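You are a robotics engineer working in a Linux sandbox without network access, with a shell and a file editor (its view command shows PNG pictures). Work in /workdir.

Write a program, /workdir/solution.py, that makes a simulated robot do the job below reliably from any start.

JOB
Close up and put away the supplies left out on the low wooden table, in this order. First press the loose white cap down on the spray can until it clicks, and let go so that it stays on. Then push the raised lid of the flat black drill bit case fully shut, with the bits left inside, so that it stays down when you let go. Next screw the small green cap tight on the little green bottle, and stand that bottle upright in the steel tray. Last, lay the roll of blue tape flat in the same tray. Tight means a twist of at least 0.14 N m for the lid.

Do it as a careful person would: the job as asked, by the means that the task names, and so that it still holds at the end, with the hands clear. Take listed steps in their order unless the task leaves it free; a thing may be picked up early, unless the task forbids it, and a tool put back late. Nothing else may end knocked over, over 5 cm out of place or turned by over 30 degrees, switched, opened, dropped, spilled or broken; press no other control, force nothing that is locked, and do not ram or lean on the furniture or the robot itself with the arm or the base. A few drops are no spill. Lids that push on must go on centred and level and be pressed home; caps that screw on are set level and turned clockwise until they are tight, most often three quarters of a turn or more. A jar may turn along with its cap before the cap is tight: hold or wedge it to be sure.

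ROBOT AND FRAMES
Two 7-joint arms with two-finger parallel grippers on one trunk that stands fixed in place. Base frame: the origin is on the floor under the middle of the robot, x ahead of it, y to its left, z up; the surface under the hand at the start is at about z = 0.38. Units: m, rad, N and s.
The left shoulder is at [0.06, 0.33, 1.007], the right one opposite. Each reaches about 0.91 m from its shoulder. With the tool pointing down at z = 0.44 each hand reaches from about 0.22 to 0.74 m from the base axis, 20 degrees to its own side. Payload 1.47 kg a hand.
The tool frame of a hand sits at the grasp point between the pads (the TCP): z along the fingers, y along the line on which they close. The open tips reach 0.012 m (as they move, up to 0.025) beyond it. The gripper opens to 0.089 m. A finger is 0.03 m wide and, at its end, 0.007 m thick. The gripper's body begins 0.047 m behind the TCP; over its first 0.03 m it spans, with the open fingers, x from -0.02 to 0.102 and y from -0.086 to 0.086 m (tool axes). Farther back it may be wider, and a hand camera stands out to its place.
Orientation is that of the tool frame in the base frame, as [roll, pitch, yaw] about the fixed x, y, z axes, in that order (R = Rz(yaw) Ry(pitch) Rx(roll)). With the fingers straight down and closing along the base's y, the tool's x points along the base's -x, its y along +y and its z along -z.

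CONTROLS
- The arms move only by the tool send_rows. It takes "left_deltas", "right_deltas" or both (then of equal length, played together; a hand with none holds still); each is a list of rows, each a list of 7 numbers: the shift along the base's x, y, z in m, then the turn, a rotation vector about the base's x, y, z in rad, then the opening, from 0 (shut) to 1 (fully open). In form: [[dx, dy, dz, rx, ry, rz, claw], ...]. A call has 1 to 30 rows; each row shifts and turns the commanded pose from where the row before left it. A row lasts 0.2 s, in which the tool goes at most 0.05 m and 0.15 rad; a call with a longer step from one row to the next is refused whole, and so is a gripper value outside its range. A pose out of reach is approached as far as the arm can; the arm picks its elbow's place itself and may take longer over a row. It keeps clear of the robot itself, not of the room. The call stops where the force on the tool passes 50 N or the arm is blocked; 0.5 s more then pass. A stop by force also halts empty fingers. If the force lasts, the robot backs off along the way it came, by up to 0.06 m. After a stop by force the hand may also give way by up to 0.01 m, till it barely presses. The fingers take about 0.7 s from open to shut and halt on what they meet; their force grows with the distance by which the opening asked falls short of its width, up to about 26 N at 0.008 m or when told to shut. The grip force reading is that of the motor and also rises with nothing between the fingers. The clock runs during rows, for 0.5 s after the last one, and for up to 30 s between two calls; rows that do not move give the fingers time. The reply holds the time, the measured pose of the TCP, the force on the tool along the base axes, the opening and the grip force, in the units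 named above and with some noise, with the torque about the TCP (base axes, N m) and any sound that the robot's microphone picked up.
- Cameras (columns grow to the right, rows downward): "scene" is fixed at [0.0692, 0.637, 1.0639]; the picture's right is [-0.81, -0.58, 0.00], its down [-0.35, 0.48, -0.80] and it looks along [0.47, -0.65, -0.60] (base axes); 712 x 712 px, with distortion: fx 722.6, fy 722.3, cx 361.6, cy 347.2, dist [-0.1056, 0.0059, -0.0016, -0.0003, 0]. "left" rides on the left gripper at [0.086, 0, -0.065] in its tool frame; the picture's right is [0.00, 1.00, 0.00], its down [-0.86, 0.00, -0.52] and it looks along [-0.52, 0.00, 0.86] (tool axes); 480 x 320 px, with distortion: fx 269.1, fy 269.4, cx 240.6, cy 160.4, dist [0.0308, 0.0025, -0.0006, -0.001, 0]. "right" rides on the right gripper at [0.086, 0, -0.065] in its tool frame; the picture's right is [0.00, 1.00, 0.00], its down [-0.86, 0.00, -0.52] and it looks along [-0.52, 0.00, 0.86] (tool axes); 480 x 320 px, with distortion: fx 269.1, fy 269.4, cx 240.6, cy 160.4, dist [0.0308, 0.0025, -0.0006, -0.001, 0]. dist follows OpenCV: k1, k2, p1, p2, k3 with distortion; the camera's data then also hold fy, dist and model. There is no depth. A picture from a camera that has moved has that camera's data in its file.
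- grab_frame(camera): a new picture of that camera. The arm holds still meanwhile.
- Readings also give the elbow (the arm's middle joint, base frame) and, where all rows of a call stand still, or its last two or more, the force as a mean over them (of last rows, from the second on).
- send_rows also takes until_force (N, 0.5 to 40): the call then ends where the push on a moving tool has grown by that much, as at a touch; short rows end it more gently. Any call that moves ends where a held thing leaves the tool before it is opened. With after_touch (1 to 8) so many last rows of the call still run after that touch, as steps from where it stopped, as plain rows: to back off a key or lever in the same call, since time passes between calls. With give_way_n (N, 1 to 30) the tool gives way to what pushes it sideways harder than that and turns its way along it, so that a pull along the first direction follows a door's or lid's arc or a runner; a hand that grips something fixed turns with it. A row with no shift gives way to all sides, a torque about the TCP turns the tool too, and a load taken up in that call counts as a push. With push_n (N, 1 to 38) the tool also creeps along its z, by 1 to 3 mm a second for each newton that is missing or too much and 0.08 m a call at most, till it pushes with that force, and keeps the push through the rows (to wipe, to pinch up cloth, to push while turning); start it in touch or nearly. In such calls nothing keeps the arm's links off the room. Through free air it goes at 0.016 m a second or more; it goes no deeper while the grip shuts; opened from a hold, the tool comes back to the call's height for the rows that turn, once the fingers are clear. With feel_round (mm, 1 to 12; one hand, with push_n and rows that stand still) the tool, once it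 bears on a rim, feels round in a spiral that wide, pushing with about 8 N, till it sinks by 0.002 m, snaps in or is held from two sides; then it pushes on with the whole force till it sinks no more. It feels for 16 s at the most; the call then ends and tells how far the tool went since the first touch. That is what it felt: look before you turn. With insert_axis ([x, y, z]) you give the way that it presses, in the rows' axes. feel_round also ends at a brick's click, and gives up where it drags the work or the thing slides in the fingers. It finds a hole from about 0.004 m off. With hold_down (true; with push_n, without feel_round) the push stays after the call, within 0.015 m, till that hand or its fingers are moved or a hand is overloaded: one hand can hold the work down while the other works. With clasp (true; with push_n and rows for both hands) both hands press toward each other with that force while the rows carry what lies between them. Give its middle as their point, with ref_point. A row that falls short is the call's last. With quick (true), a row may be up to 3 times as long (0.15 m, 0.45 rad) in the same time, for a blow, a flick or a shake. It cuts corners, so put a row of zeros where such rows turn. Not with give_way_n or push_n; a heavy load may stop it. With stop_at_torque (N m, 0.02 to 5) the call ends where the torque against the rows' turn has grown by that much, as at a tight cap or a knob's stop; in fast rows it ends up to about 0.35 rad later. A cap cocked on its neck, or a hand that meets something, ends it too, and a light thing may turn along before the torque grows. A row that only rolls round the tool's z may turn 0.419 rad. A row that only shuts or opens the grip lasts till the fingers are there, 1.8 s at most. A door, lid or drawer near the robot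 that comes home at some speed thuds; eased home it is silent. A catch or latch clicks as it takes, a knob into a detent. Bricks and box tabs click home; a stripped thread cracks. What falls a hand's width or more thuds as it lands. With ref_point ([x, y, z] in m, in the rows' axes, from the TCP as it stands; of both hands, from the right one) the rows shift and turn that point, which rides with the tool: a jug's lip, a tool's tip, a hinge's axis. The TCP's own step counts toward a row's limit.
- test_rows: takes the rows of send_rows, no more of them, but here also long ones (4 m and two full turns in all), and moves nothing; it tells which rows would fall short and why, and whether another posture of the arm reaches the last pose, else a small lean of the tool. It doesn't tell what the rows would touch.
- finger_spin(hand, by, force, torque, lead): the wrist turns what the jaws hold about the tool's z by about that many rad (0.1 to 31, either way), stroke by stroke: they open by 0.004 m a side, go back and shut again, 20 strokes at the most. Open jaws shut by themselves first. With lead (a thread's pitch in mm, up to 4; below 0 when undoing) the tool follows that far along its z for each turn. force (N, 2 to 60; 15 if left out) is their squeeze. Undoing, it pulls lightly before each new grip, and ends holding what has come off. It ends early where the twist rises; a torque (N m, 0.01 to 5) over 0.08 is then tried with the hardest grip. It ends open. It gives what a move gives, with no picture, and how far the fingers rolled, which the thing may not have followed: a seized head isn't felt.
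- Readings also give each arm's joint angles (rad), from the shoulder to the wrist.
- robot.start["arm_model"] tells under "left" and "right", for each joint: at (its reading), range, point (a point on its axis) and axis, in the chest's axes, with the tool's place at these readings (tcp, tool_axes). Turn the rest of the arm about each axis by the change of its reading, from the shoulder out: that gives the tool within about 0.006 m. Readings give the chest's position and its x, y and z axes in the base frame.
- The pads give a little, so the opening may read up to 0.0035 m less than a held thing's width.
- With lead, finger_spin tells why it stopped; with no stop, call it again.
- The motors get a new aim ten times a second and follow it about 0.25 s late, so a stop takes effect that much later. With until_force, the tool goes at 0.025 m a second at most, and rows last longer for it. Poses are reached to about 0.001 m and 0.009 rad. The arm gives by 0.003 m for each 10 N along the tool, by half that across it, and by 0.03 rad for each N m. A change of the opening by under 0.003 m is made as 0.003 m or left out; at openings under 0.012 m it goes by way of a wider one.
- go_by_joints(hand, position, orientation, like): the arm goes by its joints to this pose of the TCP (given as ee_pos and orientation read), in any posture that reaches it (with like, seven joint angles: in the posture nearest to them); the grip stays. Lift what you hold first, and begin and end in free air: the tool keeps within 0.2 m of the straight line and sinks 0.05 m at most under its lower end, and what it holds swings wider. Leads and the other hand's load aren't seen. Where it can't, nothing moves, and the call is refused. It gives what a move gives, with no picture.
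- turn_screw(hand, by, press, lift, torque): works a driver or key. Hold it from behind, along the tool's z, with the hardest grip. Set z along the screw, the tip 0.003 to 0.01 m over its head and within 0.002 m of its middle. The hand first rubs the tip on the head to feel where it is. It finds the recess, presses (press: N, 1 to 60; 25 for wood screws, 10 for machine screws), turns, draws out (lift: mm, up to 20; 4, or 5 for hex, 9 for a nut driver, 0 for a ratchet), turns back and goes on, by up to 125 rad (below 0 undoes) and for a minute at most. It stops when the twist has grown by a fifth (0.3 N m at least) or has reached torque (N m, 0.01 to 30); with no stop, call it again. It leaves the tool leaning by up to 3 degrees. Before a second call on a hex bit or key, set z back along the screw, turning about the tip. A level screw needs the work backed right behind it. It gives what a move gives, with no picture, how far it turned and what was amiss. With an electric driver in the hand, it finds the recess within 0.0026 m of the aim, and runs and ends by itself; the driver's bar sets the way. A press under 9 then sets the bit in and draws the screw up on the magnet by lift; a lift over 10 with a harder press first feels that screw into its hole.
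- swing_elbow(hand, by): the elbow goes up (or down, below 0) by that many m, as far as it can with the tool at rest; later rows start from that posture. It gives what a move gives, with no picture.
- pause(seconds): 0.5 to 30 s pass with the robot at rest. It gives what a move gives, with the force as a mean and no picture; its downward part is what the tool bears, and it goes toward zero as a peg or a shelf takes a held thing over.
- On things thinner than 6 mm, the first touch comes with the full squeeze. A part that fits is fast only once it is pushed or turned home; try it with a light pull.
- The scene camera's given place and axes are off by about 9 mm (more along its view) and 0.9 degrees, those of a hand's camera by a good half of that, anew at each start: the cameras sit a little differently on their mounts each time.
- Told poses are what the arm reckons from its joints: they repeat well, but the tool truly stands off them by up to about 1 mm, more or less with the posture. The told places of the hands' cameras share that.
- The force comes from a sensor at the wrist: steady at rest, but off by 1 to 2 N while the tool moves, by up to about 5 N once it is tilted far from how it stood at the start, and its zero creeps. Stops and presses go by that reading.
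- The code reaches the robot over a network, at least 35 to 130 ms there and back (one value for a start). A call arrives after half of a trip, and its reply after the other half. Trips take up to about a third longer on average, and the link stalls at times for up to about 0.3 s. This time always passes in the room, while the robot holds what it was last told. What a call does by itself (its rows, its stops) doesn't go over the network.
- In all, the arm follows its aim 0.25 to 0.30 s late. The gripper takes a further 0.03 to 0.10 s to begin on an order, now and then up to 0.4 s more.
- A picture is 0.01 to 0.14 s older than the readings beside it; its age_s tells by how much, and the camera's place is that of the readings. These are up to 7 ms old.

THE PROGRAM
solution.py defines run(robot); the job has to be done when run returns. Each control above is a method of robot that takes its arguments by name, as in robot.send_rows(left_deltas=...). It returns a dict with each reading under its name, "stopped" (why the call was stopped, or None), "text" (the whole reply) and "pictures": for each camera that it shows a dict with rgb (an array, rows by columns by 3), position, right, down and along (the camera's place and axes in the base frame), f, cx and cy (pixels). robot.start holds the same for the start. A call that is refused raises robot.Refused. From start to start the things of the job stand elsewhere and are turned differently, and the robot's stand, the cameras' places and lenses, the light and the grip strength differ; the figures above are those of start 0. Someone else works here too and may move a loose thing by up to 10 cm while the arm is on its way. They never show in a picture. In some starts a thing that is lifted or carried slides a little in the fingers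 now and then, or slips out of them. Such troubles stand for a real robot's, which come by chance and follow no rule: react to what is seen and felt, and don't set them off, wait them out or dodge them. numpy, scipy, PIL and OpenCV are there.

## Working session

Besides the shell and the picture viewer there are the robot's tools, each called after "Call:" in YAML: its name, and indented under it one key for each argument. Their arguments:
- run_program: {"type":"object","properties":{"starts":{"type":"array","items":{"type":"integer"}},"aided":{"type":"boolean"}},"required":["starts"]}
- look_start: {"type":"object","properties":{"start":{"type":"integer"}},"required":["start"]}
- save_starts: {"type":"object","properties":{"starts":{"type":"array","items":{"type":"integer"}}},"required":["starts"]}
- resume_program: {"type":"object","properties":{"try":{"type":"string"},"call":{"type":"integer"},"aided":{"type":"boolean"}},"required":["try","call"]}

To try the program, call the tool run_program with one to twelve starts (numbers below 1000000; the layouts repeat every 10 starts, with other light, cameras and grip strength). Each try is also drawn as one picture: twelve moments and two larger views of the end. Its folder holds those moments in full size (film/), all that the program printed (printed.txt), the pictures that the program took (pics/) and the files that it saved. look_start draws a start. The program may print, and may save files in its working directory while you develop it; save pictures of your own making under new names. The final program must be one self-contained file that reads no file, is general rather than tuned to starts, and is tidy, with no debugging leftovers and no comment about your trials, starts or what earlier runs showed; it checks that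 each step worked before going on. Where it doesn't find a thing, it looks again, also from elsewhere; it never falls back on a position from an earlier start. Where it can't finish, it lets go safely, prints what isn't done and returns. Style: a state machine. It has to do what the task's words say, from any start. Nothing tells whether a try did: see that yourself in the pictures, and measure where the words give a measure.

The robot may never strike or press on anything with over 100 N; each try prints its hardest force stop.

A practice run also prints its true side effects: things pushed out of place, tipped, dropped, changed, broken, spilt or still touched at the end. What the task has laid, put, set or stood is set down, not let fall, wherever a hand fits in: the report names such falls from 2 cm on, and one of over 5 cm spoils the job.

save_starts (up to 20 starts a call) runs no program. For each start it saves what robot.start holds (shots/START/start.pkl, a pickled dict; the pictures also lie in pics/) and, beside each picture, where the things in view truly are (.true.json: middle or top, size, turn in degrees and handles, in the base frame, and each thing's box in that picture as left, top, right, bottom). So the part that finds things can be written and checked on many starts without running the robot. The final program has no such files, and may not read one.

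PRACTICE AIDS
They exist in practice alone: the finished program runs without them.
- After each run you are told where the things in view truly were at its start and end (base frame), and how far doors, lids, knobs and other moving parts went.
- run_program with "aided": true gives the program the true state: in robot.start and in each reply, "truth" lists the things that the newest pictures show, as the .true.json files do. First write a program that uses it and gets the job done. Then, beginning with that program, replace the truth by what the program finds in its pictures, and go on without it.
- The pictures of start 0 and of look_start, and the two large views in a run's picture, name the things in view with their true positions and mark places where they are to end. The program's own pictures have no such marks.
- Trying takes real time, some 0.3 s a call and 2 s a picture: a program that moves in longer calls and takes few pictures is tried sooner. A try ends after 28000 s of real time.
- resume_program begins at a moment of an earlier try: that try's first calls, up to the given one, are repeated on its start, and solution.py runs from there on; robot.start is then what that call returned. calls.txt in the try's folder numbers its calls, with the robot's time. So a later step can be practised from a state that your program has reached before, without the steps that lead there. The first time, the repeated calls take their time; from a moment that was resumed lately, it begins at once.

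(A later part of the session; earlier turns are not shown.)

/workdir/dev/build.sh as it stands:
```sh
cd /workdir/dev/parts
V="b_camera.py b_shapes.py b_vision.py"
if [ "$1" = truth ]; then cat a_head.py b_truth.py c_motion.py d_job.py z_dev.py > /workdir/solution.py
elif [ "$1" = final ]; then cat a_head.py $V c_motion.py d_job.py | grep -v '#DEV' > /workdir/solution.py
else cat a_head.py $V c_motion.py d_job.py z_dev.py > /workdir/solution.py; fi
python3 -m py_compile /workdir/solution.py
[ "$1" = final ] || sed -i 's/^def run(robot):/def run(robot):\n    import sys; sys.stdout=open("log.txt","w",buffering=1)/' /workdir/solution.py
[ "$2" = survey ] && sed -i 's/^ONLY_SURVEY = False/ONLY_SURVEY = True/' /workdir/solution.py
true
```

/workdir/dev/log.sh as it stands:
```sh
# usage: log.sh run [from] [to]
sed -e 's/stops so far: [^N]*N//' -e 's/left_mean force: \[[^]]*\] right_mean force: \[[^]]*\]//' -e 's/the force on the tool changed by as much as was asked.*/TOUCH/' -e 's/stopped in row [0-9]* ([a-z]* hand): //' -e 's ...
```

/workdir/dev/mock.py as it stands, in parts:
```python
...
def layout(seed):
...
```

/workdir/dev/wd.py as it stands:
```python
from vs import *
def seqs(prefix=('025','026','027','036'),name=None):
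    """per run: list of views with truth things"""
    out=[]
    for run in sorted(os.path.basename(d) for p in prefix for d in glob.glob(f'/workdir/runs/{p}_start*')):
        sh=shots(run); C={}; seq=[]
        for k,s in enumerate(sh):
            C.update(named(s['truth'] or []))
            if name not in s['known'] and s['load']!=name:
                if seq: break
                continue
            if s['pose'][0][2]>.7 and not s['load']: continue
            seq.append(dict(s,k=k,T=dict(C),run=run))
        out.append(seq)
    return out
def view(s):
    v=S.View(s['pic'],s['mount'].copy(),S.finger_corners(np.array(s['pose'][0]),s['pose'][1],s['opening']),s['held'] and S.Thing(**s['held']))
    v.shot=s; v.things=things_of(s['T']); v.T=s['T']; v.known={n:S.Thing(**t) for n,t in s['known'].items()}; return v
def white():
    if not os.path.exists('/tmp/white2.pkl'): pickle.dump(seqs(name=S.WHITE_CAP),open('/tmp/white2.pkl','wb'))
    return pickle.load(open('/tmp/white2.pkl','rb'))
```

Call:
run_program:
  starts: [130,131,132,133,134,135,136,137]
  aided: true

```text
start 130: the program ran to its end; ended at 475 s after 351 calls; force stops 0; side effects: none; picture: runs/043_start130/film.png
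truly, at the start (base frame, m): spray can middle [0.383, -0.396, 0.469], turned 67.0 degrees; drill bit case lid middle [0.545, 0.01, 0.428], turned to 100.0 degrees (shut 0.0, open 120.0); empty oil bottle middle [0.7, 0.169, 0.444], turned -156.0 degrees; bolt dish top [0.311, 0.009, 0.384], turned -5.0 degrees; insulating tape middle [0.409, 0.137, 0.389], turned -175.0 degrees; lid middle [0.28, -0.17, 0.406], turned -90.0 degrees; lid middle [0.57, 0.25, 0.388], turned -90.0 degrees; job sheet middle [0.556, 0.136, 0.381], its own corners [[0.511, 0.214, 0.38], [0.466, 0.119, 0.381], [0.6, 0.057, 0.38], [0.645, 0.152, 0.38]], 100% lying open; drill bit case middle [0.51, 0.01, 0.39], turned -90.0 degrees; drill bit middle [0.524, 0.01, 0.387], turned -90.0 degrees; drill bit middle [0.51, 0.015, 0.387], turned -90.0 degrees; drill bit middle [0.496, 0.02, 0.387], turned -90.0 degrees
truly, at the end (base frame, m): spray can middle [0.382, -0.395, 0.469], turned 68.0 degrees; drill bit case lid middle [0.511, 0.009, 0.403], turned to -0.0 degrees (shut 0.0, open 120.0); empty oil bottle middle [0.266, 0.001, 0.448], turned -175.0 degrees; bolt dish top [0.311, 0.009, 0.384], turned -5.0 degrees; insulating tape middle [0.346, 0.002, 0.393], turned 48.0 degrees; lid middle [0.382, -0.395, 0.553], turned -98.0 degrees; lid middle [0.266, 0.001, 0.508], turned -172.0 degrees
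truly, parts that move: drill bit case lid turns from 0 (shut) to 120 (open) degrees: 100 at the start, -0 to 100 on the way, -0 at the end

start 131: the program ran to its end; ended at 458 s after 332 calls; force stops 0; side effects: none; picture: runs/043_start131/film.png
truly, at the start (base frame, m): spray can middle [0.518, -0.203, 0.469], turned -45.0 degrees; drill bit case lid middle [0.545, 0.01, 0.428], turned to 100.0 degrees (shut 0.0, open 120.0); empty oil bottle middle [0.678, -0.028, 0.444], turned 129.0 degrees; bolt dish top [0.311, -0.003, 0.384], turned 83.0 degrees; insulating tape middle [0.43, 0.12, 0.389], turned -90.0 degrees; lid middle [0.28, -0.17, 0.406], turned -90.0 degrees; box bolt middle [0.265, -0.038, 0.39], turned 48.0 degrees; parts tray middle [0.311, -0.003, 0.392], turned 83.0 degrees; drill bit case middle [0.51, 0.01, 0.39], turned -90.0 degrees; lid middle [0.57, 0.25, 0.388], turned -90.0 degrees; drill bit middle [0.524, 0.01, 0.387], turned -90.0 degrees; drill bit middle [0.51, 0.015, 0.387], turned -90.0 degrees; box bolt middle [0.271, 0.011, 0.39], turned 48.0 degrees; drill bit middle [0.496, 0.02, 0.387], turned -90.0 degrees; job sheet middle [0.556, 0.135, 0.381], its own corners [[0.511, 0.214, 0.38], [0.466, 0.119, 0.381], [0.6, 0.057, 0.38], [0.645, 0.152, 0.38]], 100% lying open
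truly, at the end (base frame, m): spray can middle [0.518, -0.203, 0.469], turned -45.0 degrees; drill bit case lid middle [0.511, 0.008, 0.403], turned to -0.0 degrees (shut 0.0, open 120.0); empty oil bottle middle [0.316, -0.048, 0.448], turned 160.0 degrees; bolt dish top [0.311, -0.003, 0.384], turned 83.0 degrees; insulating tape middle [0.315, 0.032, 0.393], turned -39.0 degrees; lid middle [0.518, -0.203, 0.553], turned 13.0 degrees; lid middle [0.316, -0.048, 0.508], turned -108.0 degrees
truly, parts that move: drill bit case lid turns from 0 (shut) to 120 (open) degrees: 100 at the start, -0 to 100 on the way, -0 at the end

start 132: the program ran to its end; ended at 430 s after 330 calls; force stops 0; side effects: none; picture: runs/043_start132/film.png
truly, at the start (base frame, m): spray can middle [0.37, -0.26, 0.469], turned -153.0 degrees; drill bit case lid middle [0.595, 0.06, 0.428], turned to 100.0 degrees (shut 0.0, open 120.0); empty oil bottle middle [0.72, 0.187, 0.444], turned -28.0 degrees; bolt dish top [0.405, 0.012, 0.384], turned -177.0 degrees; insulating tape middle [0.432, 0.17, 0.389], turned 88.0 degrees; box bolt middle [0.447, -0.027, 0.39], turned 147.0 degrees; lid middle [0.33, -0.12, 0.406], turned -90.0 degrees; box bolt middle [0.397, -0.03, 0.39], turned 148.0 degrees; lid middle [0.62, 0.3, 0.388], turned -90.0 degrees; parts tray middle [0.405, 0.012, 0.392], turned -177.0 degrees; drill bit case middle [0.56, 0.06, 0.39], turned -90.0 degrees; drill bit middle [0.574, 0.06, 0.387], turned -90.0 degrees; job sheet middle [0.606, 0.185, 0.381], its own corners [[0.561, 0.264, 0.38], [0.516, 0.169, 0.381], [0.651, 0.107, 0.38], [0.695, 0.202, 0.38]], 100% lying open; drill bit middle [0.56, 0.065, 0.387], turned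 -90.0 degrees; drill bit middle [0.546, 0.07, 0.387], turned -90.0 degrees; seat lock hook middle [0.4, 0.69, 0.724], slid to -0.0 (shut 0.0, open 0.012)
truly, at the end (base frame, m): spray can middle [0.369, -0.259, 0.469], turned -153.0 degrees; drill bit case lid middle [0.562, 0.058, 0.403], turned to -0.0 degrees (shut 0.0, open 120.0); empty oil bottle middle [0.448, 0.023, 0.448], turned -53.0 degrees; bolt dish top [0.405, 0.012, 0.384], turned -177.0 degrees; insulating tape middle [0.369, 0.01, 0.393], turned 19.0 degrees; lid middle [0.369, -0.259, 0.553], turned -90.0 degrees; lid middle [0.448, 0.023, 0.508], turned 171.0 degrees
truly, parts that move: drill bit case lid turns from 0 (shut) to 120 (open) degrees: 100 at the start, -0 to 100 on the way, -0 at the end; seat lock hook slides from 0 (shut) to 12 (open) mm: -0 at the start, -0 to -0 on the way, -0 at the end

start 133: the program ran to its end; ended at 517 s after 393 calls; force stops 0; side effects: none; picture: runs/043_start133/film.png
truly, at the start (base frame, m): spray can middle [0.337, -0.251, 0.469], turned 43.0 degrees; drill bit case lid middle [0.545, 0.11, 0.428], turned to 100.0 degrees (shut 0.0, open 120.0); empty oil bottle middle [0.709, 0.258, 0.444], turned 143.0 degrees; bolt dish top [0.417, -0.084, 0.384], turned -74.0 degrees; insulating tape middle [0.43, 0.22, 0.389], turned -90.0 degrees; lid middle [0.57, 0.35, 0.388], turned -90.0 degrees; job sheet middle [0.556, 0.235, 0.381], its own corners [[0.511, 0.314, 0.38], [0.466, 0.219, 0.381], [0.601, 0.157, 0.38], [0.645, 0.252, 0.38]], 100% lying open; box bolt middle [0.459, -0.082, 0.39], turned -109.0 degrees; box bolt middle [0.445, -0.034, 0.39], turned -109.0 degrees; parts tray middle [0.417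, -0.084, 0.392], turned -74.0 degrees; drill bit middle [0.496, 0.12, 0.387], turned -90.0 degrees; drill bit middle [0.51, 0.115, 0.387], turned -90.0 degrees; drill bit middle [0.524, 0.11, 0.387], turned -90.0 degrees; drill bit case middle [0.51, 0.11, 0.39], turned -90.0 degrees; lid middle [0.28, -0.07, 0.406], turned -90.0 degrees
truly, at the end (base frame, m): spray can middle [0.336, -0.25, 0.469], turned 43.0 degrees; drill bit case lid middle [0.511, 0.109, 0.403], turned to -0.0 degrees (shut 0.0, open 120.0); empty oil bottle middle [0.395, -0.045, 0.448], turned 150.0 degrees; bolt dish top [0.417, -0.084, 0.384], turned -74.0 degrees; insulating tape middle [0.426, -0.119, 0.393], turned 9.0 degrees; lid middle [0.336, -0.25, 0.553], turned -89.0 degrees; lid middle [0.395, -0.045, 0.508], turned -126.0 degrees; parts tray middle [0.417, -0.084, 0.392], turned -74.0 degrees; box bolt middle [0.459, -0.082, 0.39], turned -109.0 degrees; box bolt middle [0.445, -0.034, 0.39], turned -109.0 degrees
truly, parts that move: drill bit case lid turns from 0 (shut) to 120 (open) degrees: 100 at the start, -0 to 100 on the way, -0 at the end

start 134: the program ran to its end; ended at 1044 s after 659 calls; force stops 0; side effects: none; picture: runs/043_start134/film.png
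truly, at the start (base frame, m): spray can middle [0.568, -0.135, 0.469], turned -37.0 degrees; drill bit case lid middle [0.545, 0.06, 0.428], turned to 100.0 degrees (shut 0.0, open 120.0); empty oil bottle middle [0.656, 0.106, 0.444], turned -82.0 degrees; bolt dish top [0.346, 0.022, 0.384], turned -79.0 degrees; insulating tape middle [0.43, 0.17, 0.389], turned -90.0 degrees; lid middle [0.57, 0.3, 0.388], turned -90.0 degrees; lid middle [0.28, -0.12, 0.406], turned -90.0 degrees; job sheet middle [0.556, 0.185, 0.381], its own corners [[0.511, 0.264, 0.38], [0.466, 0.169, 0.381], [0.601, 0.107, 0.38], [0.645, 0.202, 0.38]], 100% lying open; box bolt middle [0.388, 0.021, 0.39], turned -114.0 degrees; parts tray middle [0.346, 0.022, 0.392], turned -79.0 degrees; drill bit middle [0.496, 0.07, 0.387], turned -90.0 degrees; box bolt middle [0.379, 0.07, 0.39], turned -114.0 degrees; drill bit middle [0.51, 0.065, 0.387], turned -90.0 degrees; drill bit case middle [0.51, 0.06, 0.39], turned -90.0 degrees; drill bit middle [0.524, 0.06, 0.387], turned -90.0 degrees; seat lock hook middle [0.35, 0.69, 0.724], slid to -0.0 (shut 0.0, open 0.012)
truly, at the end (base frame, m): spray can middle [0.569, -0.135, 0.469], turned -37.0 degrees; drill bit case lid middle [0.511, 0.059, 0.403], turned to -0.0 degrees (shut 0.0, open 120.0); empty oil bottle middle [0.329, 0.062, 0.448], turned -77.0 degrees; bolt dish top [0.346, 0.022, 0.384], turned -79.0 degrees; insulating tape middle [0.352, -0.012, 0.393], turned -125.0 degrees; lid middle [0.569, -0.135, 0.553], turned 37.0 degrees; seat lock hook middle [0.35, 0.69, 0.724], slid to -0.0 (shut 0.0, open 0.012); lid middle [0.329, 0.062, 0.508], turned -144.0 degrees
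truly, parts that move: drill bit case lid turns from 0 (shut) to 120 (open) degrees: 100 at the start, -0 to 100 on the way, -0 at the end; seat lock hook slides from 0 (shut) to 12 (open) mm: -0 at the start, -0 to -0 on the way, -0 at the end

start 135: the program ran to its end; ended at 462 s after 334 calls; force stops 0; side effects: none; picture: runs/043_start135/film.png
truly, at the start (base frame, m): spray can middle [0.597, -0.023, 0.469], turned -78.0 degrees; drill bit case lid middle [0.545, 0.06, 0.428], turned to 100.0 degrees (shut 0.0, open 120.0); empty oil bottle middle [0.656, 0.16, 0.444], turned 107.0 degrees; bolt dish top [0.356, 0.036, 0.384], turned 92.0 degrees; insulating tape middle [0.43, 0.17, 0.389], turned -90.0 degrees; lid middle [0.28, -0.12, 0.406], turned -90.0 degrees; lid middle [0.57, 0.3, 0.388], turned -90.0 degrees; box bolt middle [0.317, -0.006, 0.39], turned 57.0 degrees; job sheet middle [0.556, 0.186, 0.381], its own corners [[0.511, 0.264, 0.38], [0.466, 0.169, 0.381], [0.6, 0.107, 0.38], [0.645, 0.202, 0.38]], 100% lying open; parts tray middle [0.356, 0.036, 0.392], turned 92.0 degrees; drill bit case middle [0.51, 0.06, 0.39], turned -90.0 degrees; box bolt middle [0.314, 0.044, 0.39], turned 57.0 degrees; drill bit middle [0.524, 0.06, 0.387], turned -90.0 degrees; drill bit middle [0.51, 0.065, 0.387], turned -90.0 degrees; drill bit middle [0.496, 0.07, 0.387], turned -90.0 degrees
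truly, at the end (base frame, m): spray can middle [0.597, -0.023, 0.469], turned -78.0 degrees; drill bit case lid middle [0.509, 0.06, 0.403], turned to -0.0 degrees (shut 0.0, open 120.0); empty oil bottle middle [0.369, -0.007, 0.448], turned -39.0 degrees; bolt dish top [0.356, 0.036, 0.384], turned 92.0 degrees; insulating tape middle [0.355, 0.072, 0.393], turned 56.0 degrees; lid middle [0.369, -0.007, 0.508], turned -75.0 degrees; lid middle [0.597, -0.023, 0.553], turned 23.0 degrees
truly, parts that move: drill bit case lid turns from 0 (shut) to 120 (open) degrees: 100 at the start, -0 to 100 on the way, -0 at the end

start 136: the program ran to its end; ended at 437 s after 341 calls; force stops 0; side effects: none; picture: runs/043_start136/film.png
truly, at the start (base frame, m): spray can middle [0.498, -0.139, 0.469], turned 89.0 degrees; drill bit case lid middle [0.545, 0.01, 0.428], turned to 100.0 degrees (shut 0.0, open 120.0); empty oil bottle middle [0.685, 0.08, 0.444], turned 95.0 degrees; bolt dish top [0.29, -0.02, 0.384], turned -91.0 degrees; insulating tape middle [0.419, 0.006, 0.389], turned -74.0 degrees; lid middle [0.57, 0.25, 0.388], turned -90.0 degrees; job sheet middle [0.556, 0.135, 0.381], its own corners [[0.511, 0.214, 0.38], [0.466, 0.119, 0.381], [0.6, 0.057, 0.38], [0.645, 0.152, 0.38]], 100% lying open; drill bit middle [0.496, 0.02, 0.387], turned -90.0 degrees; drill bit middle [0.51, 0.015, 0.387], turned -90.0 degrees; drill bit middle [0.524, 0.01, 0.387], turned -90.0 degrees; drill bit case middle [0.51, 0.01, 0.39], turned -90.0 degrees; lid middle [0.28, -0.17, 0.406], turned -90.0 degrees; box bolt middle [0.332, 0.02, 0.39], turned -126.0 degrees
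truly, at the end (base frame, m): spray can middle [0.497, -0.139, 0.469], turned 90.0 degrees; drill bit case lid middle [0.51, 0.009, 0.403], turned to -0.0 degrees (shut 0.0, open 120.0); empty oil bottle middle [0.282, 0.022, 0.448], turned 122.0 degrees; bolt dish top [0.29, -0.02, 0.384], turned -91.0 degrees; insulating tape middle [0.289, -0.054, 0.393], turned 168.0 degrees; lid middle [0.497, -0.139, 0.553], turned -62.0 degrees; lid middle [0.282, 0.022, 0.508], turned -141.0 degrees
truly, parts that move: drill bit case lid turns from 0 (shut) to 120 (open) degrees: 100 at the start, -0 to 100 on the way, -0 at the end

start 137: the program ran to its end; ended at 451 s after 335 calls; force stops 0; side effects: none; picture: runs/043_start137/film.png
truly, at the start (base frame, m): spray can middle [0.46, -0.164, 0.469], turned -158.0 degrees; drill bit case lid middle [0.545, 0.11, 0.428], turned to 100.0 degrees (shut 0.0, open 120.0); empty oil bottle middle [0.726, 0.166, 0.444], turned -2.0 degrees; bolt dish top [0.374, 0.085, 0.384], turned 81.0 degrees; insulating tape middle [0.43, 0.22, 0.389], turned -90.0 degrees; lid middle [0.28, -0.07, 0.406], turned -90.0 degrees; box bolt middle [0.327, 0.051, 0.39], turned 46.0 degrees; parts tray middle [0.374, 0.085, 0.392], turned 81.0 degrees; drill bit case middle [0.51, 0.11, 0.39], turned -90.0 degrees; drill bit middle [0.524, 0.11, 0.387], turned -90.0 degrees; drill bit middle [0.51, 0.115, 0.387], turned -90.0 degrees; box bolt middle [0.335, 0.101, 0.39], turned 46.0 degrees; drill bit middle [0.496, 0.12, 0.387], turned -90.0 degrees; job sheet middle [0.556, 0.235, 0.381], its own corners [[0.511, 0.314, 0.38], [0.466, 0.219, 0.381], [0.601, 0.157, 0.38], [0.645, 0.252, 0.38]],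 100% lying open; lid middle [0.57, 0.35, 0.388], turned -90.0 degrees
truly, at the end (base frame, m): spray can middle [0.461, -0.164, 0.469], turned -158.0 degrees; drill bit case lid middle [0.512, 0.109, 0.403], turned to -0.0 degrees (shut 0.0, open 120.0); empty oil bottle middle [0.376, 0.039, 0.448], turned -96.0 degrees; bolt dish top [0.374, 0.085, 0.384], turned 81.0 degrees; insulating tape middle [0.378, 0.119, 0.393], turned 47.0 degrees; lid middle [0.461, -0.164, 0.553], turned 10.0 degrees; lid middle [0.376, 0.039, 0.508], turned 154.0 degrees
truly, parts that move: drill bit case lid turns from 0 (shut) to 120 (open) degrees: 100 at the start, -0 to 100 on the way, -0 at the end
```

```bash
cd /workdir/dev; sh build.sh vision; for d in /workdir/runs/043_start*; do echo "== $(basename $d) shifted: $(grep -c SHIFTED $d/log.txt) moved: $(grep -c MOVED $d/log.txt)"; grep -n "setback\|not done\|is done\|leant" $d/log.txt | grep -v SHIFTED | cut -c1-200; done; cat /tmp/mk_sum.txt; wc -l /tmp/mk_10_130.out
```

```text
== 043_start130 shifted: 6 moved: 6
542:the job is done
== 043_start131 shifted: 4 moved: 4
506:the job is done
== 043_start132 shifted: 5 moved: 5
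496:the job is done
== 043_start133 shifted: 6 moved: 6
412:  setback (note) unwind tape
417:  setback (note) relay tape
596:the job is done
== 043_start134 shifted: 6 moved: 6
522:  setback: the tape is not to be seen
577:  setback: the tape is not to be seen
632:  setback: the tape is not to be seen
687:  setback: the tape is not to be seen
742:  setback: the tape is not to be seen
797:  setback: the tape is not to be seen
852:  setback: the tape is not to be seen
907:  setback: the tape is not to be seen
913:not done: the tape does not lie in the tray
== 043_start135 shifted: 4 moved: 4
505:the job is done
== 043_start136 shifted: 5 moved: 5
539:the job is done
== 043_start137 shifted: 7 moved: 7
514:the job is done
119
10 DONE t=318 scoot=102@134 arms=49 calls=191 cpu=23  setback (note) unwind spray can
25 DONE t=310 scoot=136@128 arms=54 calls=184 cpu=22  setback (note) unwind spray can
27 DONE t=349 scoot=157@159 arms=68 calls=209 cpu=17  setback (note) unwind tape | setback (note) relay tape
46 DONE t=317 scoot=97@167 arms=65 calls=198 cpu=31  setback (note) unwind spray can
60 DONE t=295 scoot=96@106 arms=38 calls=173 cpu=21  setback (note) unwind tape
64 DONE t=307 scoot=138@142 arms=36 calls=194 cpu=32  setback (note) unwind tape
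68 DONE t=310 scoot=52@181 arms=34 calls=187 cpu=16  setback (note) by joints
109 DONE t=306 scoot=134@124 arms=45 calls=186 cpu=19  setback (note) unwind spray can
123 FAIL t=461 scoot=316@26 arms=9000 calls=237 cpu=38  setback (note) unwind bottle | setback: no clear way to the bottle | setback (note) unwind bottle | setback: no clear way to the bottle | setback (note) unwind bott
120 /tmp/mk_10_130.out
```

```bash
cd /workdir/dev; sh log.sh 043_start134 440 580 2>&1 | grep -v "^[0-9]* [lr] \|grasp\|try\|take up" | cut -c1-200 | head -70; cat v21.py v23.py
```

```text
440 look 51
441 SEE tape reach 0.008 [0.4298 0.1708 0.38  ]   [0.83] err [-0.2  0.8]
443 look 52
444 SEE tape reach 0.008 [0.4298 0.1707 0.38  ]   [0.81] err [-0.2  0.7]
446 look 53
447 HELD tape 0.77 [0.2 0.2 0. ] lean -0.00 true [-0.8  0.   0.5] tilt 0
449 look 54
450 HELD tape 0.75 [-0.3  0.1  0.3] lean -0.00 true [-0.9  0.6 -0.1] tilt 0
456 look 55
457 HELD tape 0.79 [-0.1  0.3  0.3] lean -0.00 true [-0.6  0.2  0. ] tilt 0
458 SEE tray reach 0.012 [0.3456 0.0228 0.38  ] yaw 1.77  [0.64] err [-0.4  0.8]
460 look 56
461 HELD tape 0.78 [-0.2 -0.4 -0. ] lean -0.00 true [-0.3 -0.7 -0.5] tilt 0
462 SEE tray reach 0.008 [0.3461 0.0226 0.38  ] yaw 1.77  [0.64] err [0.1 0.6]
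464 lowered True height 0.3
468 look 57
469 SEE tray reach 0.012 [0.3462 0.0226 0.38  ] yaw 1.77  [0.59] err [0.2 0.6]
470 SEE tape reach 0.012 [ 0.3521 -0.0114  0.384 ]   [0.82] err [0.1 0.6]
471 check
478 look 58
483 look 59
487 look 60
490 look 61
493 look 62
502 look 63
505 look 64
508 look 65
515 SEE tray reach 0.65 [0.3454 0.0222 0.38  ] yaw 1.77  [0.56] err [-0.6  0.2]
516 SEE spray can reach 0.65 [ 0.5689 -0.1354  0.38  ]  closed [0.68 0.66 1.  ] err [-0.1 -0.4]
517 SEE bottle reach 0.65 [0.3278 0.0617 0.384 ]  closed [0.57 0.51 1.  ] err [-1.2 -0.3]
518 SEE drill bit case reach 0.65 [0.5121 0.0588 0.38  ] yaw 0.00 closed [0.77 1.   0.72 0.51 0.45 0.5  0.54 0.42 0.88 0.72 0.56 0.55 0.53 0.5  0.32] err [ 0.1 -0.2]
519 SEE tape reach 0.65 [ 0.3519 -0.0127  0.384 ]   [0.53] err [-0.1 -0.7]
520 SEE green cap reach 0.65 [0.3502 0.0701 0.384 ]   [0.25] err [21.2  8.1]
521 SEE white cap reach 0.65 [ 0.351  -0.0149  0.384 ]   [0.45] err [-218.   120.1]
522 setback: the tape is not to be seen
523 recover
528 survey
533 look 66
538 look 67
542 look 68
545 look 69
548 look 70
557 look 71
560 look 72
563 look 73
570 SEE tray reach 0.65 [0.3455 0.0221 0.38  ] yaw 1.77  [0.54] err [-0.5  0.1]
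571 SEE spray can reach 0.65 [ 0.569  -0.1353  0.38  ]  closed [0.66 0.69 1.  ] err [-0.  -0.3]
572 SEE bottle reach 0.65 [0.3279 0.0618 0.384 ]  closed [0.57 0.46 1.  ] err [-1.1 -0.2]
573 SEE drill bit case reach 0.65 [0.5122 0.059  0.38  ] yaw 0.00 closed [0.78 1.   0.72 0.51 0.45 0.5  0.52 0.43 0.87 0.71 0.55 0.56 0.56 0.51 0.35] err [ 0.2 -0. ]
574 SEE tape reach 0.65 [ 0.3519 -0.0126  0.384 ]   [0.54] err [-0.1 -0.6]
575 SEE green cap reach 0.65 [0.3492 0.0708 0.384 ]   [0.25] err [20.2  8.8]
576 SEE white cap reach 0.65 [ 0.3508 -0.0128  0.384 ]   [0.47] err [-218.2  122.2]
577 setback: the tape is not to be seen
578 recover
from vs import *
run=sys.argv[1]; name={'white':S.WHITE_CAP,'green':S.GREEN_CAP,'can':S.CAN,'bottle':S.BOTTLE,'tape':S.TAPE,'tray':S.TRAY,'case':S.CASE}[sys.argv[2]]
V,M,T,wall=load(run); ks=[int(x) for x in sys.argv[3:]]
ims=[];C=dict(T)
for k,v in enumerate(V):
    C.update(v.truth)
    if k not in ks: continue
    M[v.cam][:]=v.shot['mount']; v.sway=np.zeros(6)
    th=things_of(C).get(name)
    im=cv2.resize(bgr(v,.8),None,fx=1.3,fy=1.3)
    if th is not None:
        if v.load and v.load.name==name: th.squeeze=v.load.squeeze; th.yaw=v.load.yaw
        for q in v.project(S.outline(v,S.parts_of(th),70)[0]): cv2.circle(im,np.int32((q+.5)*1.3*16-8),18,(0,0,255),-1,cv2.LINE_AA,4)
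    ims.append(im)
mont(ims,3 if len(ims)>4 else 2,labels=[str(k) for k in ks])
from vs import *
run=sys.argv[1]; V,M,T,wall=load(run); ks=[int(x) for x in sys.argv[2:]]
mont([cv2.resize(bgr(V[k],.7),None,fx=1.3,fy=1.3) for k in ks],3,labels=[str(k) for k in ks])
for n,t in V[ks[-1]].shot['known'].items(): print(n,t['at'],'%.2f'%t['yaw'])
for t in V[ks[0]].shot['truth']: print(t['name'],t.get('centre'),t.get('size'),t.get('yaw'))
```

```bash
cd /workdir/dev; grep -v "^    [lr] " /tmp/mock123.txt | cut -c1-200 | head -70; cat t14.py
```

```text
survey
    take up [-0.219  0.197  0.558  2.55  -0.249  0.436 -2.587] [-0.1795  0.2792  0.5     2.3954 -0.0615  0.6777 -2.5983]
  BYJ 0.003 0.001
    take up [-0.208  0.334  0.71   2.414 -0.449  0.514 -2.438] [ 0.0013  0.3732  0.5     2.2647 -0.1227  0.7278 -2.5493]
  BYJ 0.004 0.001
    try left cost 0.26 [ 0.55    0.12    0.74   -0.2549 -0.05  ]
    try left cost 0.65 [ 0.45  0.08  0.74  1.33 -0.3 ]
    try left cost 0.48 [ 0.55    0.12    0.74    3.1951 -0.1   ]
    take up [ 0.028  0.256  0.299  2.396  0.034  0.677 -2.67 ] [-0.1795  0.2792  0.5     2.3954 -0.0615  0.6777 -2.5983]
  BYJ 0.001 0.001
    try right cost 1.17 [ 0.29   -0.36    0.74   -0.4797 -0.2   ]
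    try right cost 0.55 [ 0.39   -0.08    0.74   -1.2517 -0.3   ]
    try right cost 1.29 [ 0.45   -0.12    0.74   -3.1061 -0.1   ]
    take up [ 0.28   0.336  0.225  2.266  0.035  0.723 -2.665] [ 0.0013  0.3732  0.5     2.2647 -0.1227  0.7278 -2.5493]
  BYJ 0.002 0.002
fetch white cap
      grasp left 0.0 cost 2.09 yaws 1.2 -0.15 (np.float64(0.0), array([ 0.5,  1.2,  0.3,  1.5, -0.5,  0.6, -2.2]))
      grasp left 0.15 cost 2.68 yaws 4.35 -0.15 None
      grasp left 0.3 cost 3.12 yaws 4.35 4.65 (np.float64(0.0), array([0.6, 1.1, 0.1, 1.6, 0.6, 0.3, 1.6]))
      grasp left 0.45 cost 4.50 yaws 3.45 4.8 (np.float64(0.06), array([0.4, 1.2, 0.4, 1.7, 0.7, 0.1, 1.5]))
      grasp left 0.6 cost 6.02 yaws 3.3 4.65 (np.float64(0.11), array([0.2, 1.2, 0.5, 1.7, 0.7, 0.1, 1.2]))
      grasp right 0.0 cost 1.17 yaws 0.6 -0.15 (np.float64(0.01), array([ 0.4,  1. ,  0.1,  1.9, -0.4,  0.3, -2.2]))
      grasp right 0.15 cost 1.25 yaws -2.7 -0.15 (np.float64(0.0), array([ 0.4,  1. ,  0.1,  1.9, -0.8,  0.2, -1.7]))
      grasp right 0.3 cost 1.72 yaws -3.0 -0.15 (np.float64(0.09), array([ 0.6,  1. , -0.1,  1.9, -1.3,  0.1, -1.1]))
      grasp right 0.45 cost 2.09 yaws -3.75 -0.15 None
      grasp right 0.6 cost 2.39 yaws -4.2 -0.15 None
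    try right cost 1.17 [ 0.2791 -0.0694  0.418   0.6     0.    ]
    try right cost 1.18 [ 0.2791 -0.0694  0.418  -0.15    0.    ]
    try right cost 1.21 [ 0.2791 -0.0694  0.418  -1.2     0.    ]
    in hand white cap change [-0.0002  0.0002  0.    ] tilt 0
    in hand white cap change [-0.0002  0.0002  0.    ] tilt 0
fit white cap
    try right cost 0.17 [ 0.5026 -0.068   0.565  -1.2     0.    ]
    truth white cap [np.float64(0.5029087883868906), np.float64(-0.06814147930897956), np.float64(0.6125000064455489)] tilt 0
    in hand white cap change [-0.0003  0.0002  0.    ] tilt 0
    in hand white cap change [-0.0003  0.0001  0.    ] tilt 0
    lowered True height 0.0
shut case
    try left cost 0.82 [0.5082 0.1104 0.4298 0.3    0.    ]
stage bottle
    hold [ 0.4208 -0.1381  0.38   -0.3363  0.96  ] cost 7.99 rank 28 [ 1.2  0.6 -0.4  2.5 -1.8  0.5 -0.1]
    hold [ 0.4208 -0.1381  0.38   -0.4113  0.96  ] cost 8.64 rank 31 [ 1.3  0.6 -0.4  2.5 -1.7  0.5 -0.2]
  setback (note) unwind bottle
  setback: no clear way to the bottle
recover
survey
    take up [-0.199  0.194  0.539  2.55  -0.237  0.434 -2.418] [-0.1795  0.2792  0.5     2.3954 -0.0615  0.6777 -2.5983]
  BYJ 0.003 0.001
    take up [-0.109  0.308  0.616  2.419 -0.375  0.498 -2.318] [ 0.0013  0.3732  0.5     2.2647 -0.1227  0.7278 -2.5493]
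  BYJ 0.003 0.001
    try left cost 0.23 [ 0.55   0.145  0.74  -0.011 -0.05 ]
    try left cost 0.65 [ 0.45    0.105   0.74    1.5767 -0.3   ]
    try left cost 0.48 [ 0.55   0.145  0.74   3.439 -0.1  ]
    take up [ 0.074  0.252  0.254  2.396  0.053  0.677 -2.684] [-0.1795  0.2792  0.5     2.3954 -0.0615  0.6777 -2.5983]
  BYJ 0.001 0.001
    try right cost 1.06 [ 0.29   -0.335   0.74   -0.5717 -0.2   ]
    try right cost 0.56 [ 0.39   -0.055   0.74   -1.4053 -0.3   ]
    try right cost 1.21 [ 0.45   -0.095   0.74   -3.2577 -0.1   ]
    take up [ 0.34   0.332  0.165  2.266  0.065  0.724 -2.688] [ 0.0013  0.3732  0.5     2.2647 -0.1227  0.7278 -2.5493]
  BYJ 0.003 0.002
stage bottle
    hold [ 0.4208 -0.1381  0.38   -0.3363  0.96  ] cost 7.09 rank 25 [ 1.2  0.6 -0.4  2.5 -1.8  0.5 -0.1]
    hold [ 0.4208 -0.1381  0.38   -0.4113  0.96  ] cost 7.23 rank 27 [ 1.3  0.6 -0.4  2.5 -1.7  0.5 -0.2]
  setback (note) unwind bottle
  setback: no clear way to the bottle
recover
survey
    take up [-0.166  0.191  0.508  2.551 -0.221  0.432 -2.43 ] [-0.1795  0.2792  0.5     2.3954 -0.0615  0.6777 -2.5983]
  BYJ 0.003 0.001
    take up [ 0.027  0.282  0.489  2.424 -0.285  0.483 -2.384] [ 0.0013  0.3732  0.5     2.2647 -0.1227  0.7278 -2.5493]
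import sys,io,contextlib,numpy as np
import mock; S=mock.S
seed=int(sys.argv[1]); what=sys.argv[2]
orig=S.Job.reach
def ttb(self,plan,w):
    try: return orig(self,plan,w)
    except S.Setback:
        sys.stdout=sys.__stdout__
        print("FAILED",w); options=plan()
        for cost,arm,path in sorted((o for o in options if np.isfinite(o[0])),key=lambda o:o[0])[:2]:
            print('cost',cost,arm.side,arm.aim,path[0],arm.joints)
            for k,way in enumerate(self.routes(arm,path[0])):
                whole=[*way,*path[1:]]
                tr=arm.chain.follow(arm.joints,S.sampled([arm.aim,*whole],0.01),0.08)
                tr2=arm.chain.follow(arm.joints,S.sampled([arm.aim,*whole],0.01),-9)
                t,links=arm.trail(arm.joints,[arm.aim,*whole],self.room)
                o=self.other(arm)
                print(' way',np.round(way,2).tolist(),'follow',tr is not None,'trail',t is not None, None if t is None else S.link_gap(links,o.chain.links(o.joints)).min().round(3), None if tr2 is None else np.array([arm.chain.margins(q) for q in tr2]).min(0).round(2))
        print({n:t.at for n,t in self.things.items()})
        raise SystemExit
S.Job.reach=ttb
sys.stdout=io.StringIO()
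S.run(mock.Mock(seed))
```

```bash
cd /workdir/dev; python3 v21.py 043_start134 tape 58 59 60 61 62 63 64 65 2>&1 | head; python3 - <<'E' 2>&1 | head -20
import sys; sys.path.insert(0,'.')
import mock
T,_=mock.layout(123)
for k,v in T.items(): print(k, v.get('centre'), v.get('yaw'))
E
```

```text
spray can [np.float64(0.5023552012902411), np.float64(-0.06852553484707408), 0.469] 43.0
drill bit case lid [0.545, 0.11, 0.428] None
empty oil bottle [np.float64(0.6376966172098973), np.float64(0.17477019494324217), 0.444] 143.0
bolt dish None -74.0
insulating tape [np.float64(0.393259494327342), np.float64(0.18582017914750212), 0.389] -90.0
box bolt [0.459, -0.082, 0.39] -109.0
parts tray [np.float64(0.3702979018417607), np.float64(0.06630044176193339), 0.392] 166.10072211735564
drill bit [0.496, 0.12, 0.387] -90.0
wcap [0.28, -0.07, 0.406] -90.0
drill bit case [0.51, 0.11, 0.39] -90.0
job sheet [0.556, 0.235, 0.381] None
gcap [0.57, 0.35, 0.388] -90.0
```

View /workdir/pics/m0.png

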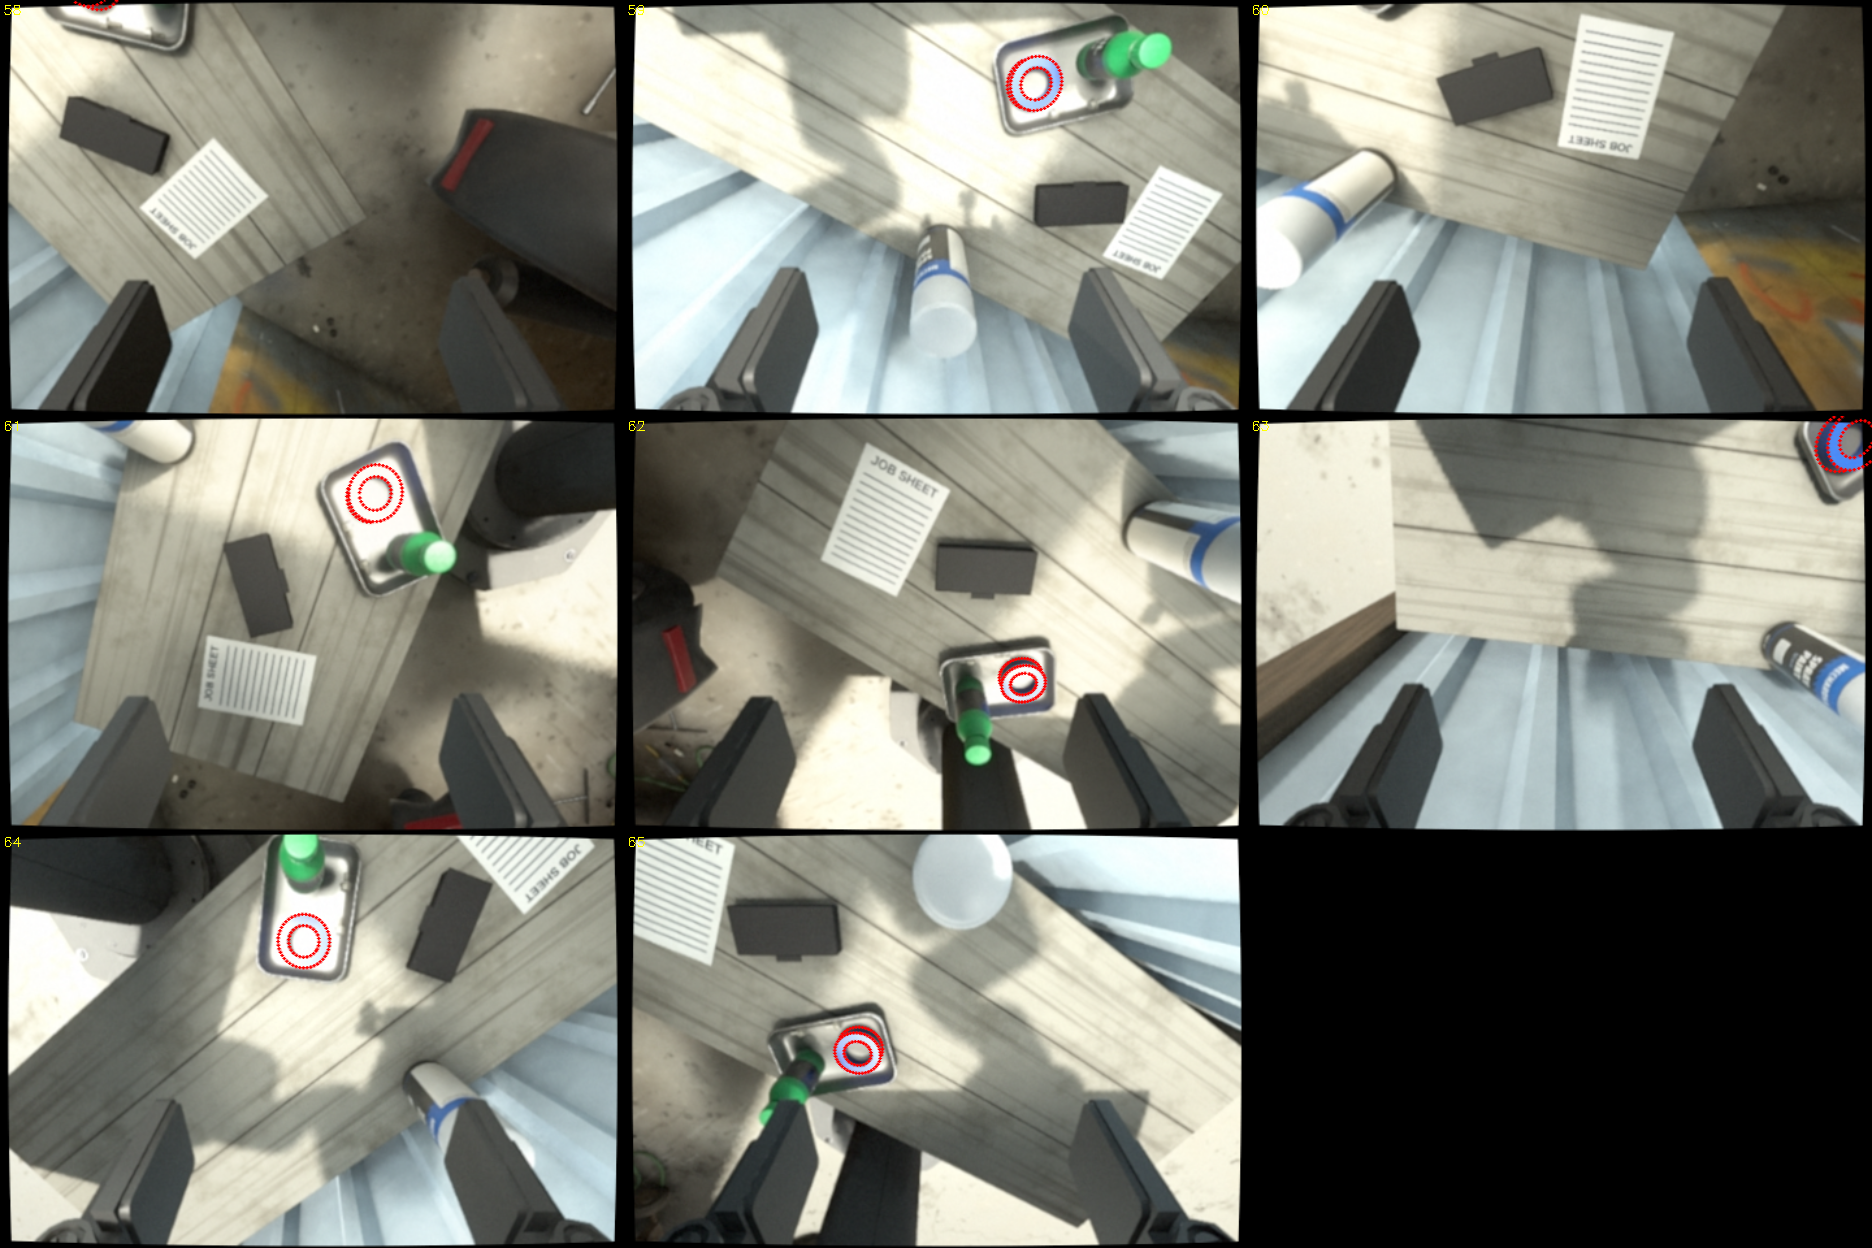

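```bash
cd /workdir/dev; cat vs.py rp.py t22.py; ls ../runs | wc -l; du -sh ../runs; df -h /workdir | tail -1
```

```text
"""dev helpers for vision"""
import pickle,sys,types,os,time,glob,numpy as np,cv2
from mont import mont
np.set_printoptions(precision=4,suppress=True,linewidth=200)
PARTS=[f for f in('a_head.py','b_camera.py','b_shapes.py','b_vision.py','c_motion.py','z_dev.py') if os.path.exists('/workdir/dev/parts/'+f)]
src=''.join(open('/workdir/dev/parts/'+f).read() for f in PARTS)
open('/tmp/vsol.py','w').write(src)
S=types.ModuleType('S'); sys.modules['S']=S; exec(compile(src,'/tmp/vsol.py','exec'),S.__dict__)
NAMES={'spray can':S.CAN,'empty oil bottle':S.BOTTLE,'insulating tape':S.TAPE,'parts tray':S.TRAY,'drill bit case':S.CASE}
def named(truth):
    return {((S.WHITE_CAP if t['size'][0]>.05 else S.GREEN_CAP) if t['name']=='lid' else NAMES.get(t['name'],t['name'])):t for t in truth}
def shots(run):
    d=f'/workdir/runs/{run}/'
    if os.path.exists(d+'shots.pkl'): return pickle.load(open(d+'shots.pkl','rb'))
    f=open(d+'shots.seq','rb'); out=[]
    while f.peek(1): out.append(pickle.load(f))
    return out
def load(run):
    """views (hand cameras), mounts, truth at start, wall"""
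    sh=shots(run); T={}
    if 'T' in sh[-1]: T=named(sh[-1]['T'].values()); sh=sh[:-1]
    else:
        for s in sh[:7][::-1]: T.update(named(s['truth'] or []))
    mounts={'left':np.zeros(6),'right':np.zeros(6)}; V=[]
    for s in sh:
        if s['cam']=='scene': continue
        v=S.View(s['pic'],mounts[s['cam']],S.finger_corners(np.array(s['pose'][0]),s['pose'][1],s.get('opening') or .0888)); v.shot=s; v.load=s.get('held') and S.Thing(**s['held']); v.cam=s['cam']; v.truth=named(s.get('truth') or []); V.append(v)
    A=-0.579; wall=T and (A,0.604+(np.array(T['drill bit case lid']['pivot'][:2])-[0.538,0.06])@S.heading(np.array(A))[:2])
    return V,mounts,T,wall
def bgr(v,gain=1): return np.uint8(np.clip(255*(v.rgb[...,::-1]/255)**gain,0,255)).copy()
def things_of(T):
    """truth -> Things"""
    out={}
    for n,t in T.items():
        if n not in S.SHAPES: continue
        th=S.Thing(n,np.array([*t['centre'][:2],max(t['foot_top_z'][0],S.TABLE) if n not in(S.TRAY,S.CASE) else S.TABLE]))
        if n==S.TRAY: th.yaw=np.radians(t['yaw'])
        if n==S.CASE: th.yaw=np.radians(t['yaw']+90); th.lid=np.radians(T['drill bit case lid']['now']); th.closed=th.lid<.03
        out[n]=th
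    for a,b in((S.CAN,S.WHITE_CAP),(S.BOTTLE,S.GREEN_CAP)):
        if a in out and b in out and S.apart(out[a].at,out[b].at)<.012 and abs(out[b].at[2]-out[a].at[2]-S.CAP_SEAT[a])<.006: out[a].closed=True; del out[b]
    return out
def job(run,cal=True):
    """calibrated views with cumulative truth things"""
    V,M,T,wall=load(run); f=f'/tmp/cal_{run}.pkl'
    if cal:
        if not os.path.exists(f):
            S.print=lambda *a:None
            S.calibrate([v for v in V if not v.shot.get('load')][:22],wall); pickle.dump(M,open(f,'wb')); del S.print
        for k,m in pickle.load(open(f,'rb')).items(): M[k][:]=m
        for v in V: v.sway=np.zeros(6)
    C=dict(T)
    for v in V: C.update(v.truth); v.things=things_of(C); v.T=dict(C)
    return V,M,T,wall
def crop(v,things,size=300,pad=12,gain=.7,dots=True,centre=None):
    P=np.concatenate([c for c,_ in S.parts_of(things[0])]); px=v.project(P); lo,hi=np.maximum(px.min(0),0),np.minimum(px.max(0),[480,320]); c=(lo+hi)/2; h=max(hi-lo)/2+pad; k=size/2/h
    A=np.float32([[k,0,size/2-k*c[0]],[0,k,size/2-k*c[1]]]); im=cv2.warpAffine(bgr(v,gain),A,(size,size),flags=cv2.INTER_CUBIC)
    for th,col in zip(things,[(0,0,255),(0,255,255),(255,0,255)]*3):
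        if dots:
            for q in v.project(S.outline(v,S.parts_of(th),110)[0]): cv2.circle(im,np.int32((A@[*q,1])*16),14,col,-1,cv2.LINE_AA,4)
    return im
JOBS=[f'021_start{k}' for k in (20,21,26,27,28,29)]+[f'020_start{k}' for k in (25,)]+[f'018_start{k}' for k in (22,23,24)]+[f'015_start{k}' for k in (0,1,2,3,4,6,7,8,9)]+['014_start5']
def others(v,n): return [t for k,t in v.things.items() if k not in(n,S.TRAY)]
"""chains of looks (find, confirm, confirm) from aided runs"""
from wd import *
import re
def chains(prefix):
    out=[]
    for run in sorted(os.path.basename(d) for p in prefix for d in glob.glob(f'/workdir/runs/{p}_start*')):
        sh=shots(run); C={}; Ts=[]
        for s in sh: C.update(named(s['truth'] or [])); Ts.append(dict(C))
        k=-1; cur={}; state=''
        for l in open(f'/workdir/runs/{run}/log.txt'):
            if not l.startswith(' '): state=l.strip()
            m=re.match(r'\s+look (\d+)',l)
            if m: k=int(m[1])
            m=re.match(r'\s+SEE (.+) reach ([\d.]+)',l)
            if m and float(m[2])<.1:
                name,reach=m[1],float(m[2]); s=dict(sh[k],k=k,T=Ts[k],run=run,reach=reach,name=name,state=state)
                if name not in s['known']: continue
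                if reach==.012 or name not in cur or cur[name][-1]['k']<k-2: cur[name]=[s]; out.append(cur[name])
                else: cur[name].append(s)
    return [c for c in out if len(c)>1]
def get():
    if not os.path.exists('/tmp/chains.pkl'): pickle.dump(chains(('025','026','027','036')),open('/tmp/chains.pkl','wb'))
    return pickle.load(open('/tmp/chains.pkl','rb'))
def sight_for(s):
    room=S.Room(); room.things.update({n:S.Thing(**t) for n,t in s['known'].items()})
    room.wall=(-.579,0.604+(np.array(s['T']['drill bit case lid']['pivot'][:2])-[0.538,0.06])@S.heading(np.array(-.579))[:2])
    return S.Sight(None,room)
S.report=lambda *a:None
def play(c):
    sg=sight_for(c[0]); name=c[0]['name']; out=[]
    for i,s in enumerate(c):
        v=view(s)
        ok=sg.find(name,[v]) if s['reach']==.012 else sg.confirm(name,v,s['reach']-.002)
        yaw=np.arctan2(-s['pose'][1][0,1],s['pose'][1][1,1])
        out.append((ok,*(1000*(sg.things[name].at-s['T'][name]['centre'])@S.turned(yaw))[:2]))
    return np.array(out)
def summary(C,R,show=3):
    import collections
    G=collections.defaultdict(list)
    for c,r in zip(C,R): G[c[0]['name'],c[0]['state']].append((c,r))
    for key,g in sorted(G.items()):
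        E=np.array([r[-1,1:] for c,r in g]); F=np.array([r[0,1:] for c,r in g]); n=np.linalg.norm(E,axis=1); o=np.argsort(-n)[:show]
        print('%-30s n%3d first %5.1f+-%.1f  last ahead %5.1f+-%.1f side %5.1f+-%.1f fails %d worst'%(' / '.join(key),len(g),F[:,0].mean(),F[:,0].std(),E[:,0].mean(),E[:,0].std(),E[:,1].mean(),E[:,1].std(),sum((r[:,0]==0).sum() for c,r in g)),' '.join('%s:%.1f'%(g[i][0][0]['run'][1:3]+'_'+g[i][0][0]['run'][9:],n[i]) for i in o))
def run_all(names=None):
    from multiprocessing import Pool
    C=[c for c in get() if not names or c[0]['name'] in names]
    with Pool(2) as p: R=p.map(play,C)
    summary(C,R); return C,R
if __name__=='__main__': run_all()
"""white cap: survey margins, can open/closed, held fit - by shape variant"""
from rp import *
from multiprocessing import Pool
RUNS=sorted(os.path.basename(d) for p in('027','036') for d in glob.glob(f'/workdir/runs/{p}_start*'))
def shape(rings,inner):
    def f(_,foot=0.0):
        return [S.lathe(S.PLAIN,*[(r,foot+h) for r,h in rings])]+([S.lathe(S.PLAIN,(inner[0],foot+inner[1]))] if inner else [])
    return f
R0=[(0.0328,0),(0.0317,0.048),(0.0293,0.051)]
VAR=[shape(R0,R0[2]),shape(R0,None)]
def one(run):
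    sh=shots(run); C={}
    for s in sh: C.update(named(s['truth'] or [])); s['T']=dict(C)
    mount={s['cam']:s['mount'] for s in sh[8:]}
    if len(mount)<2: return None
    V=[view(dict(s,mount=mount[s['cam']])) for s in sh[:8]]
    last=[view(s) for s in sh[-8:]] if 'job is done' in open(f'/workdir/runs/{run}/log.txt').read() else None
    H=[view(s) for s in sh if s['load']==S.WHITE_CAP][:4]
    k=[i for i,s in enumerate(sh) if S.CAN in s['known'] and s['known'][S.CAN]['closed']]
    out=[]
    for f in VAR:
        S.SHAPES[S.WHITE_CAP]=S.white_cap_shape=f
        sg=sight_for(sh[8]); true=sg.things.pop(S.WHITE_CAP)
        th,m=sg.locate(S.WHITE_CAP,V,(.45,0),.65); row=[m+.37,1000*S.apart(th.at,sh[8]['T'][S.WHITE_CAP]['centre'])]
        if last:
            sg=sight_for(sh[-9]); th,m=sg.locate(S.WHITE_CAP,last,(.45,0),.65); row+=[m+.37]
            M=S.Matcher(last,[t for n,t in sg.things.items() if n not in(S.CAN,S.TRAY)]); e=[M.evidence(M.refined(t,S.SLIDING[:2])) for t in S.states_of(sg.things[S.CAN])]; row+=[e[0]/e[1]]
        else: row+=[np.nan]*2
        if k:
            s=sh[k[0]]; sg=sight_for(s); M=S.Matcher([view(s)],[t for n,t in sg.things.items() if n not in(S.CAN,S.TRAY)]); F=[M.refined(t,S.SLIDING[:2]) for t in S.states_of(sg.things[S.CAN])]; row+=[M.score(F[1]),M.evidence(F[0]),M.evidence(F[1])]
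        else: row+=[np.nan]*3
        E=[]
        for i,v in enumerate(H):
            t=v.T[S.WHITE_CAP]; true=np.array(t['centre'])-[0,0,.0255]; v.load.at=true.copy()
            h=S.held_as_seen(v,v.shot['pose'][0],i==0); E.append(np.nan if h is None else 1000*np.linalg.norm(h.at-true))
        out.append(row+E)
    return run,np.array(out)
with Pool(2) as p:
    np.set_printoptions(precision=2,linewidth=220)
    for r in p.imap(one,RUNS):
        if r: print(r[0][-2:],' | '.join(' '.join('%5.2f'%x if abs(x)<10 else '%5.0f'%x for x in row) for row in r[1]))
192
6.6G	../runs
/dev/vda        252G  8.9G   73G  11% /
```

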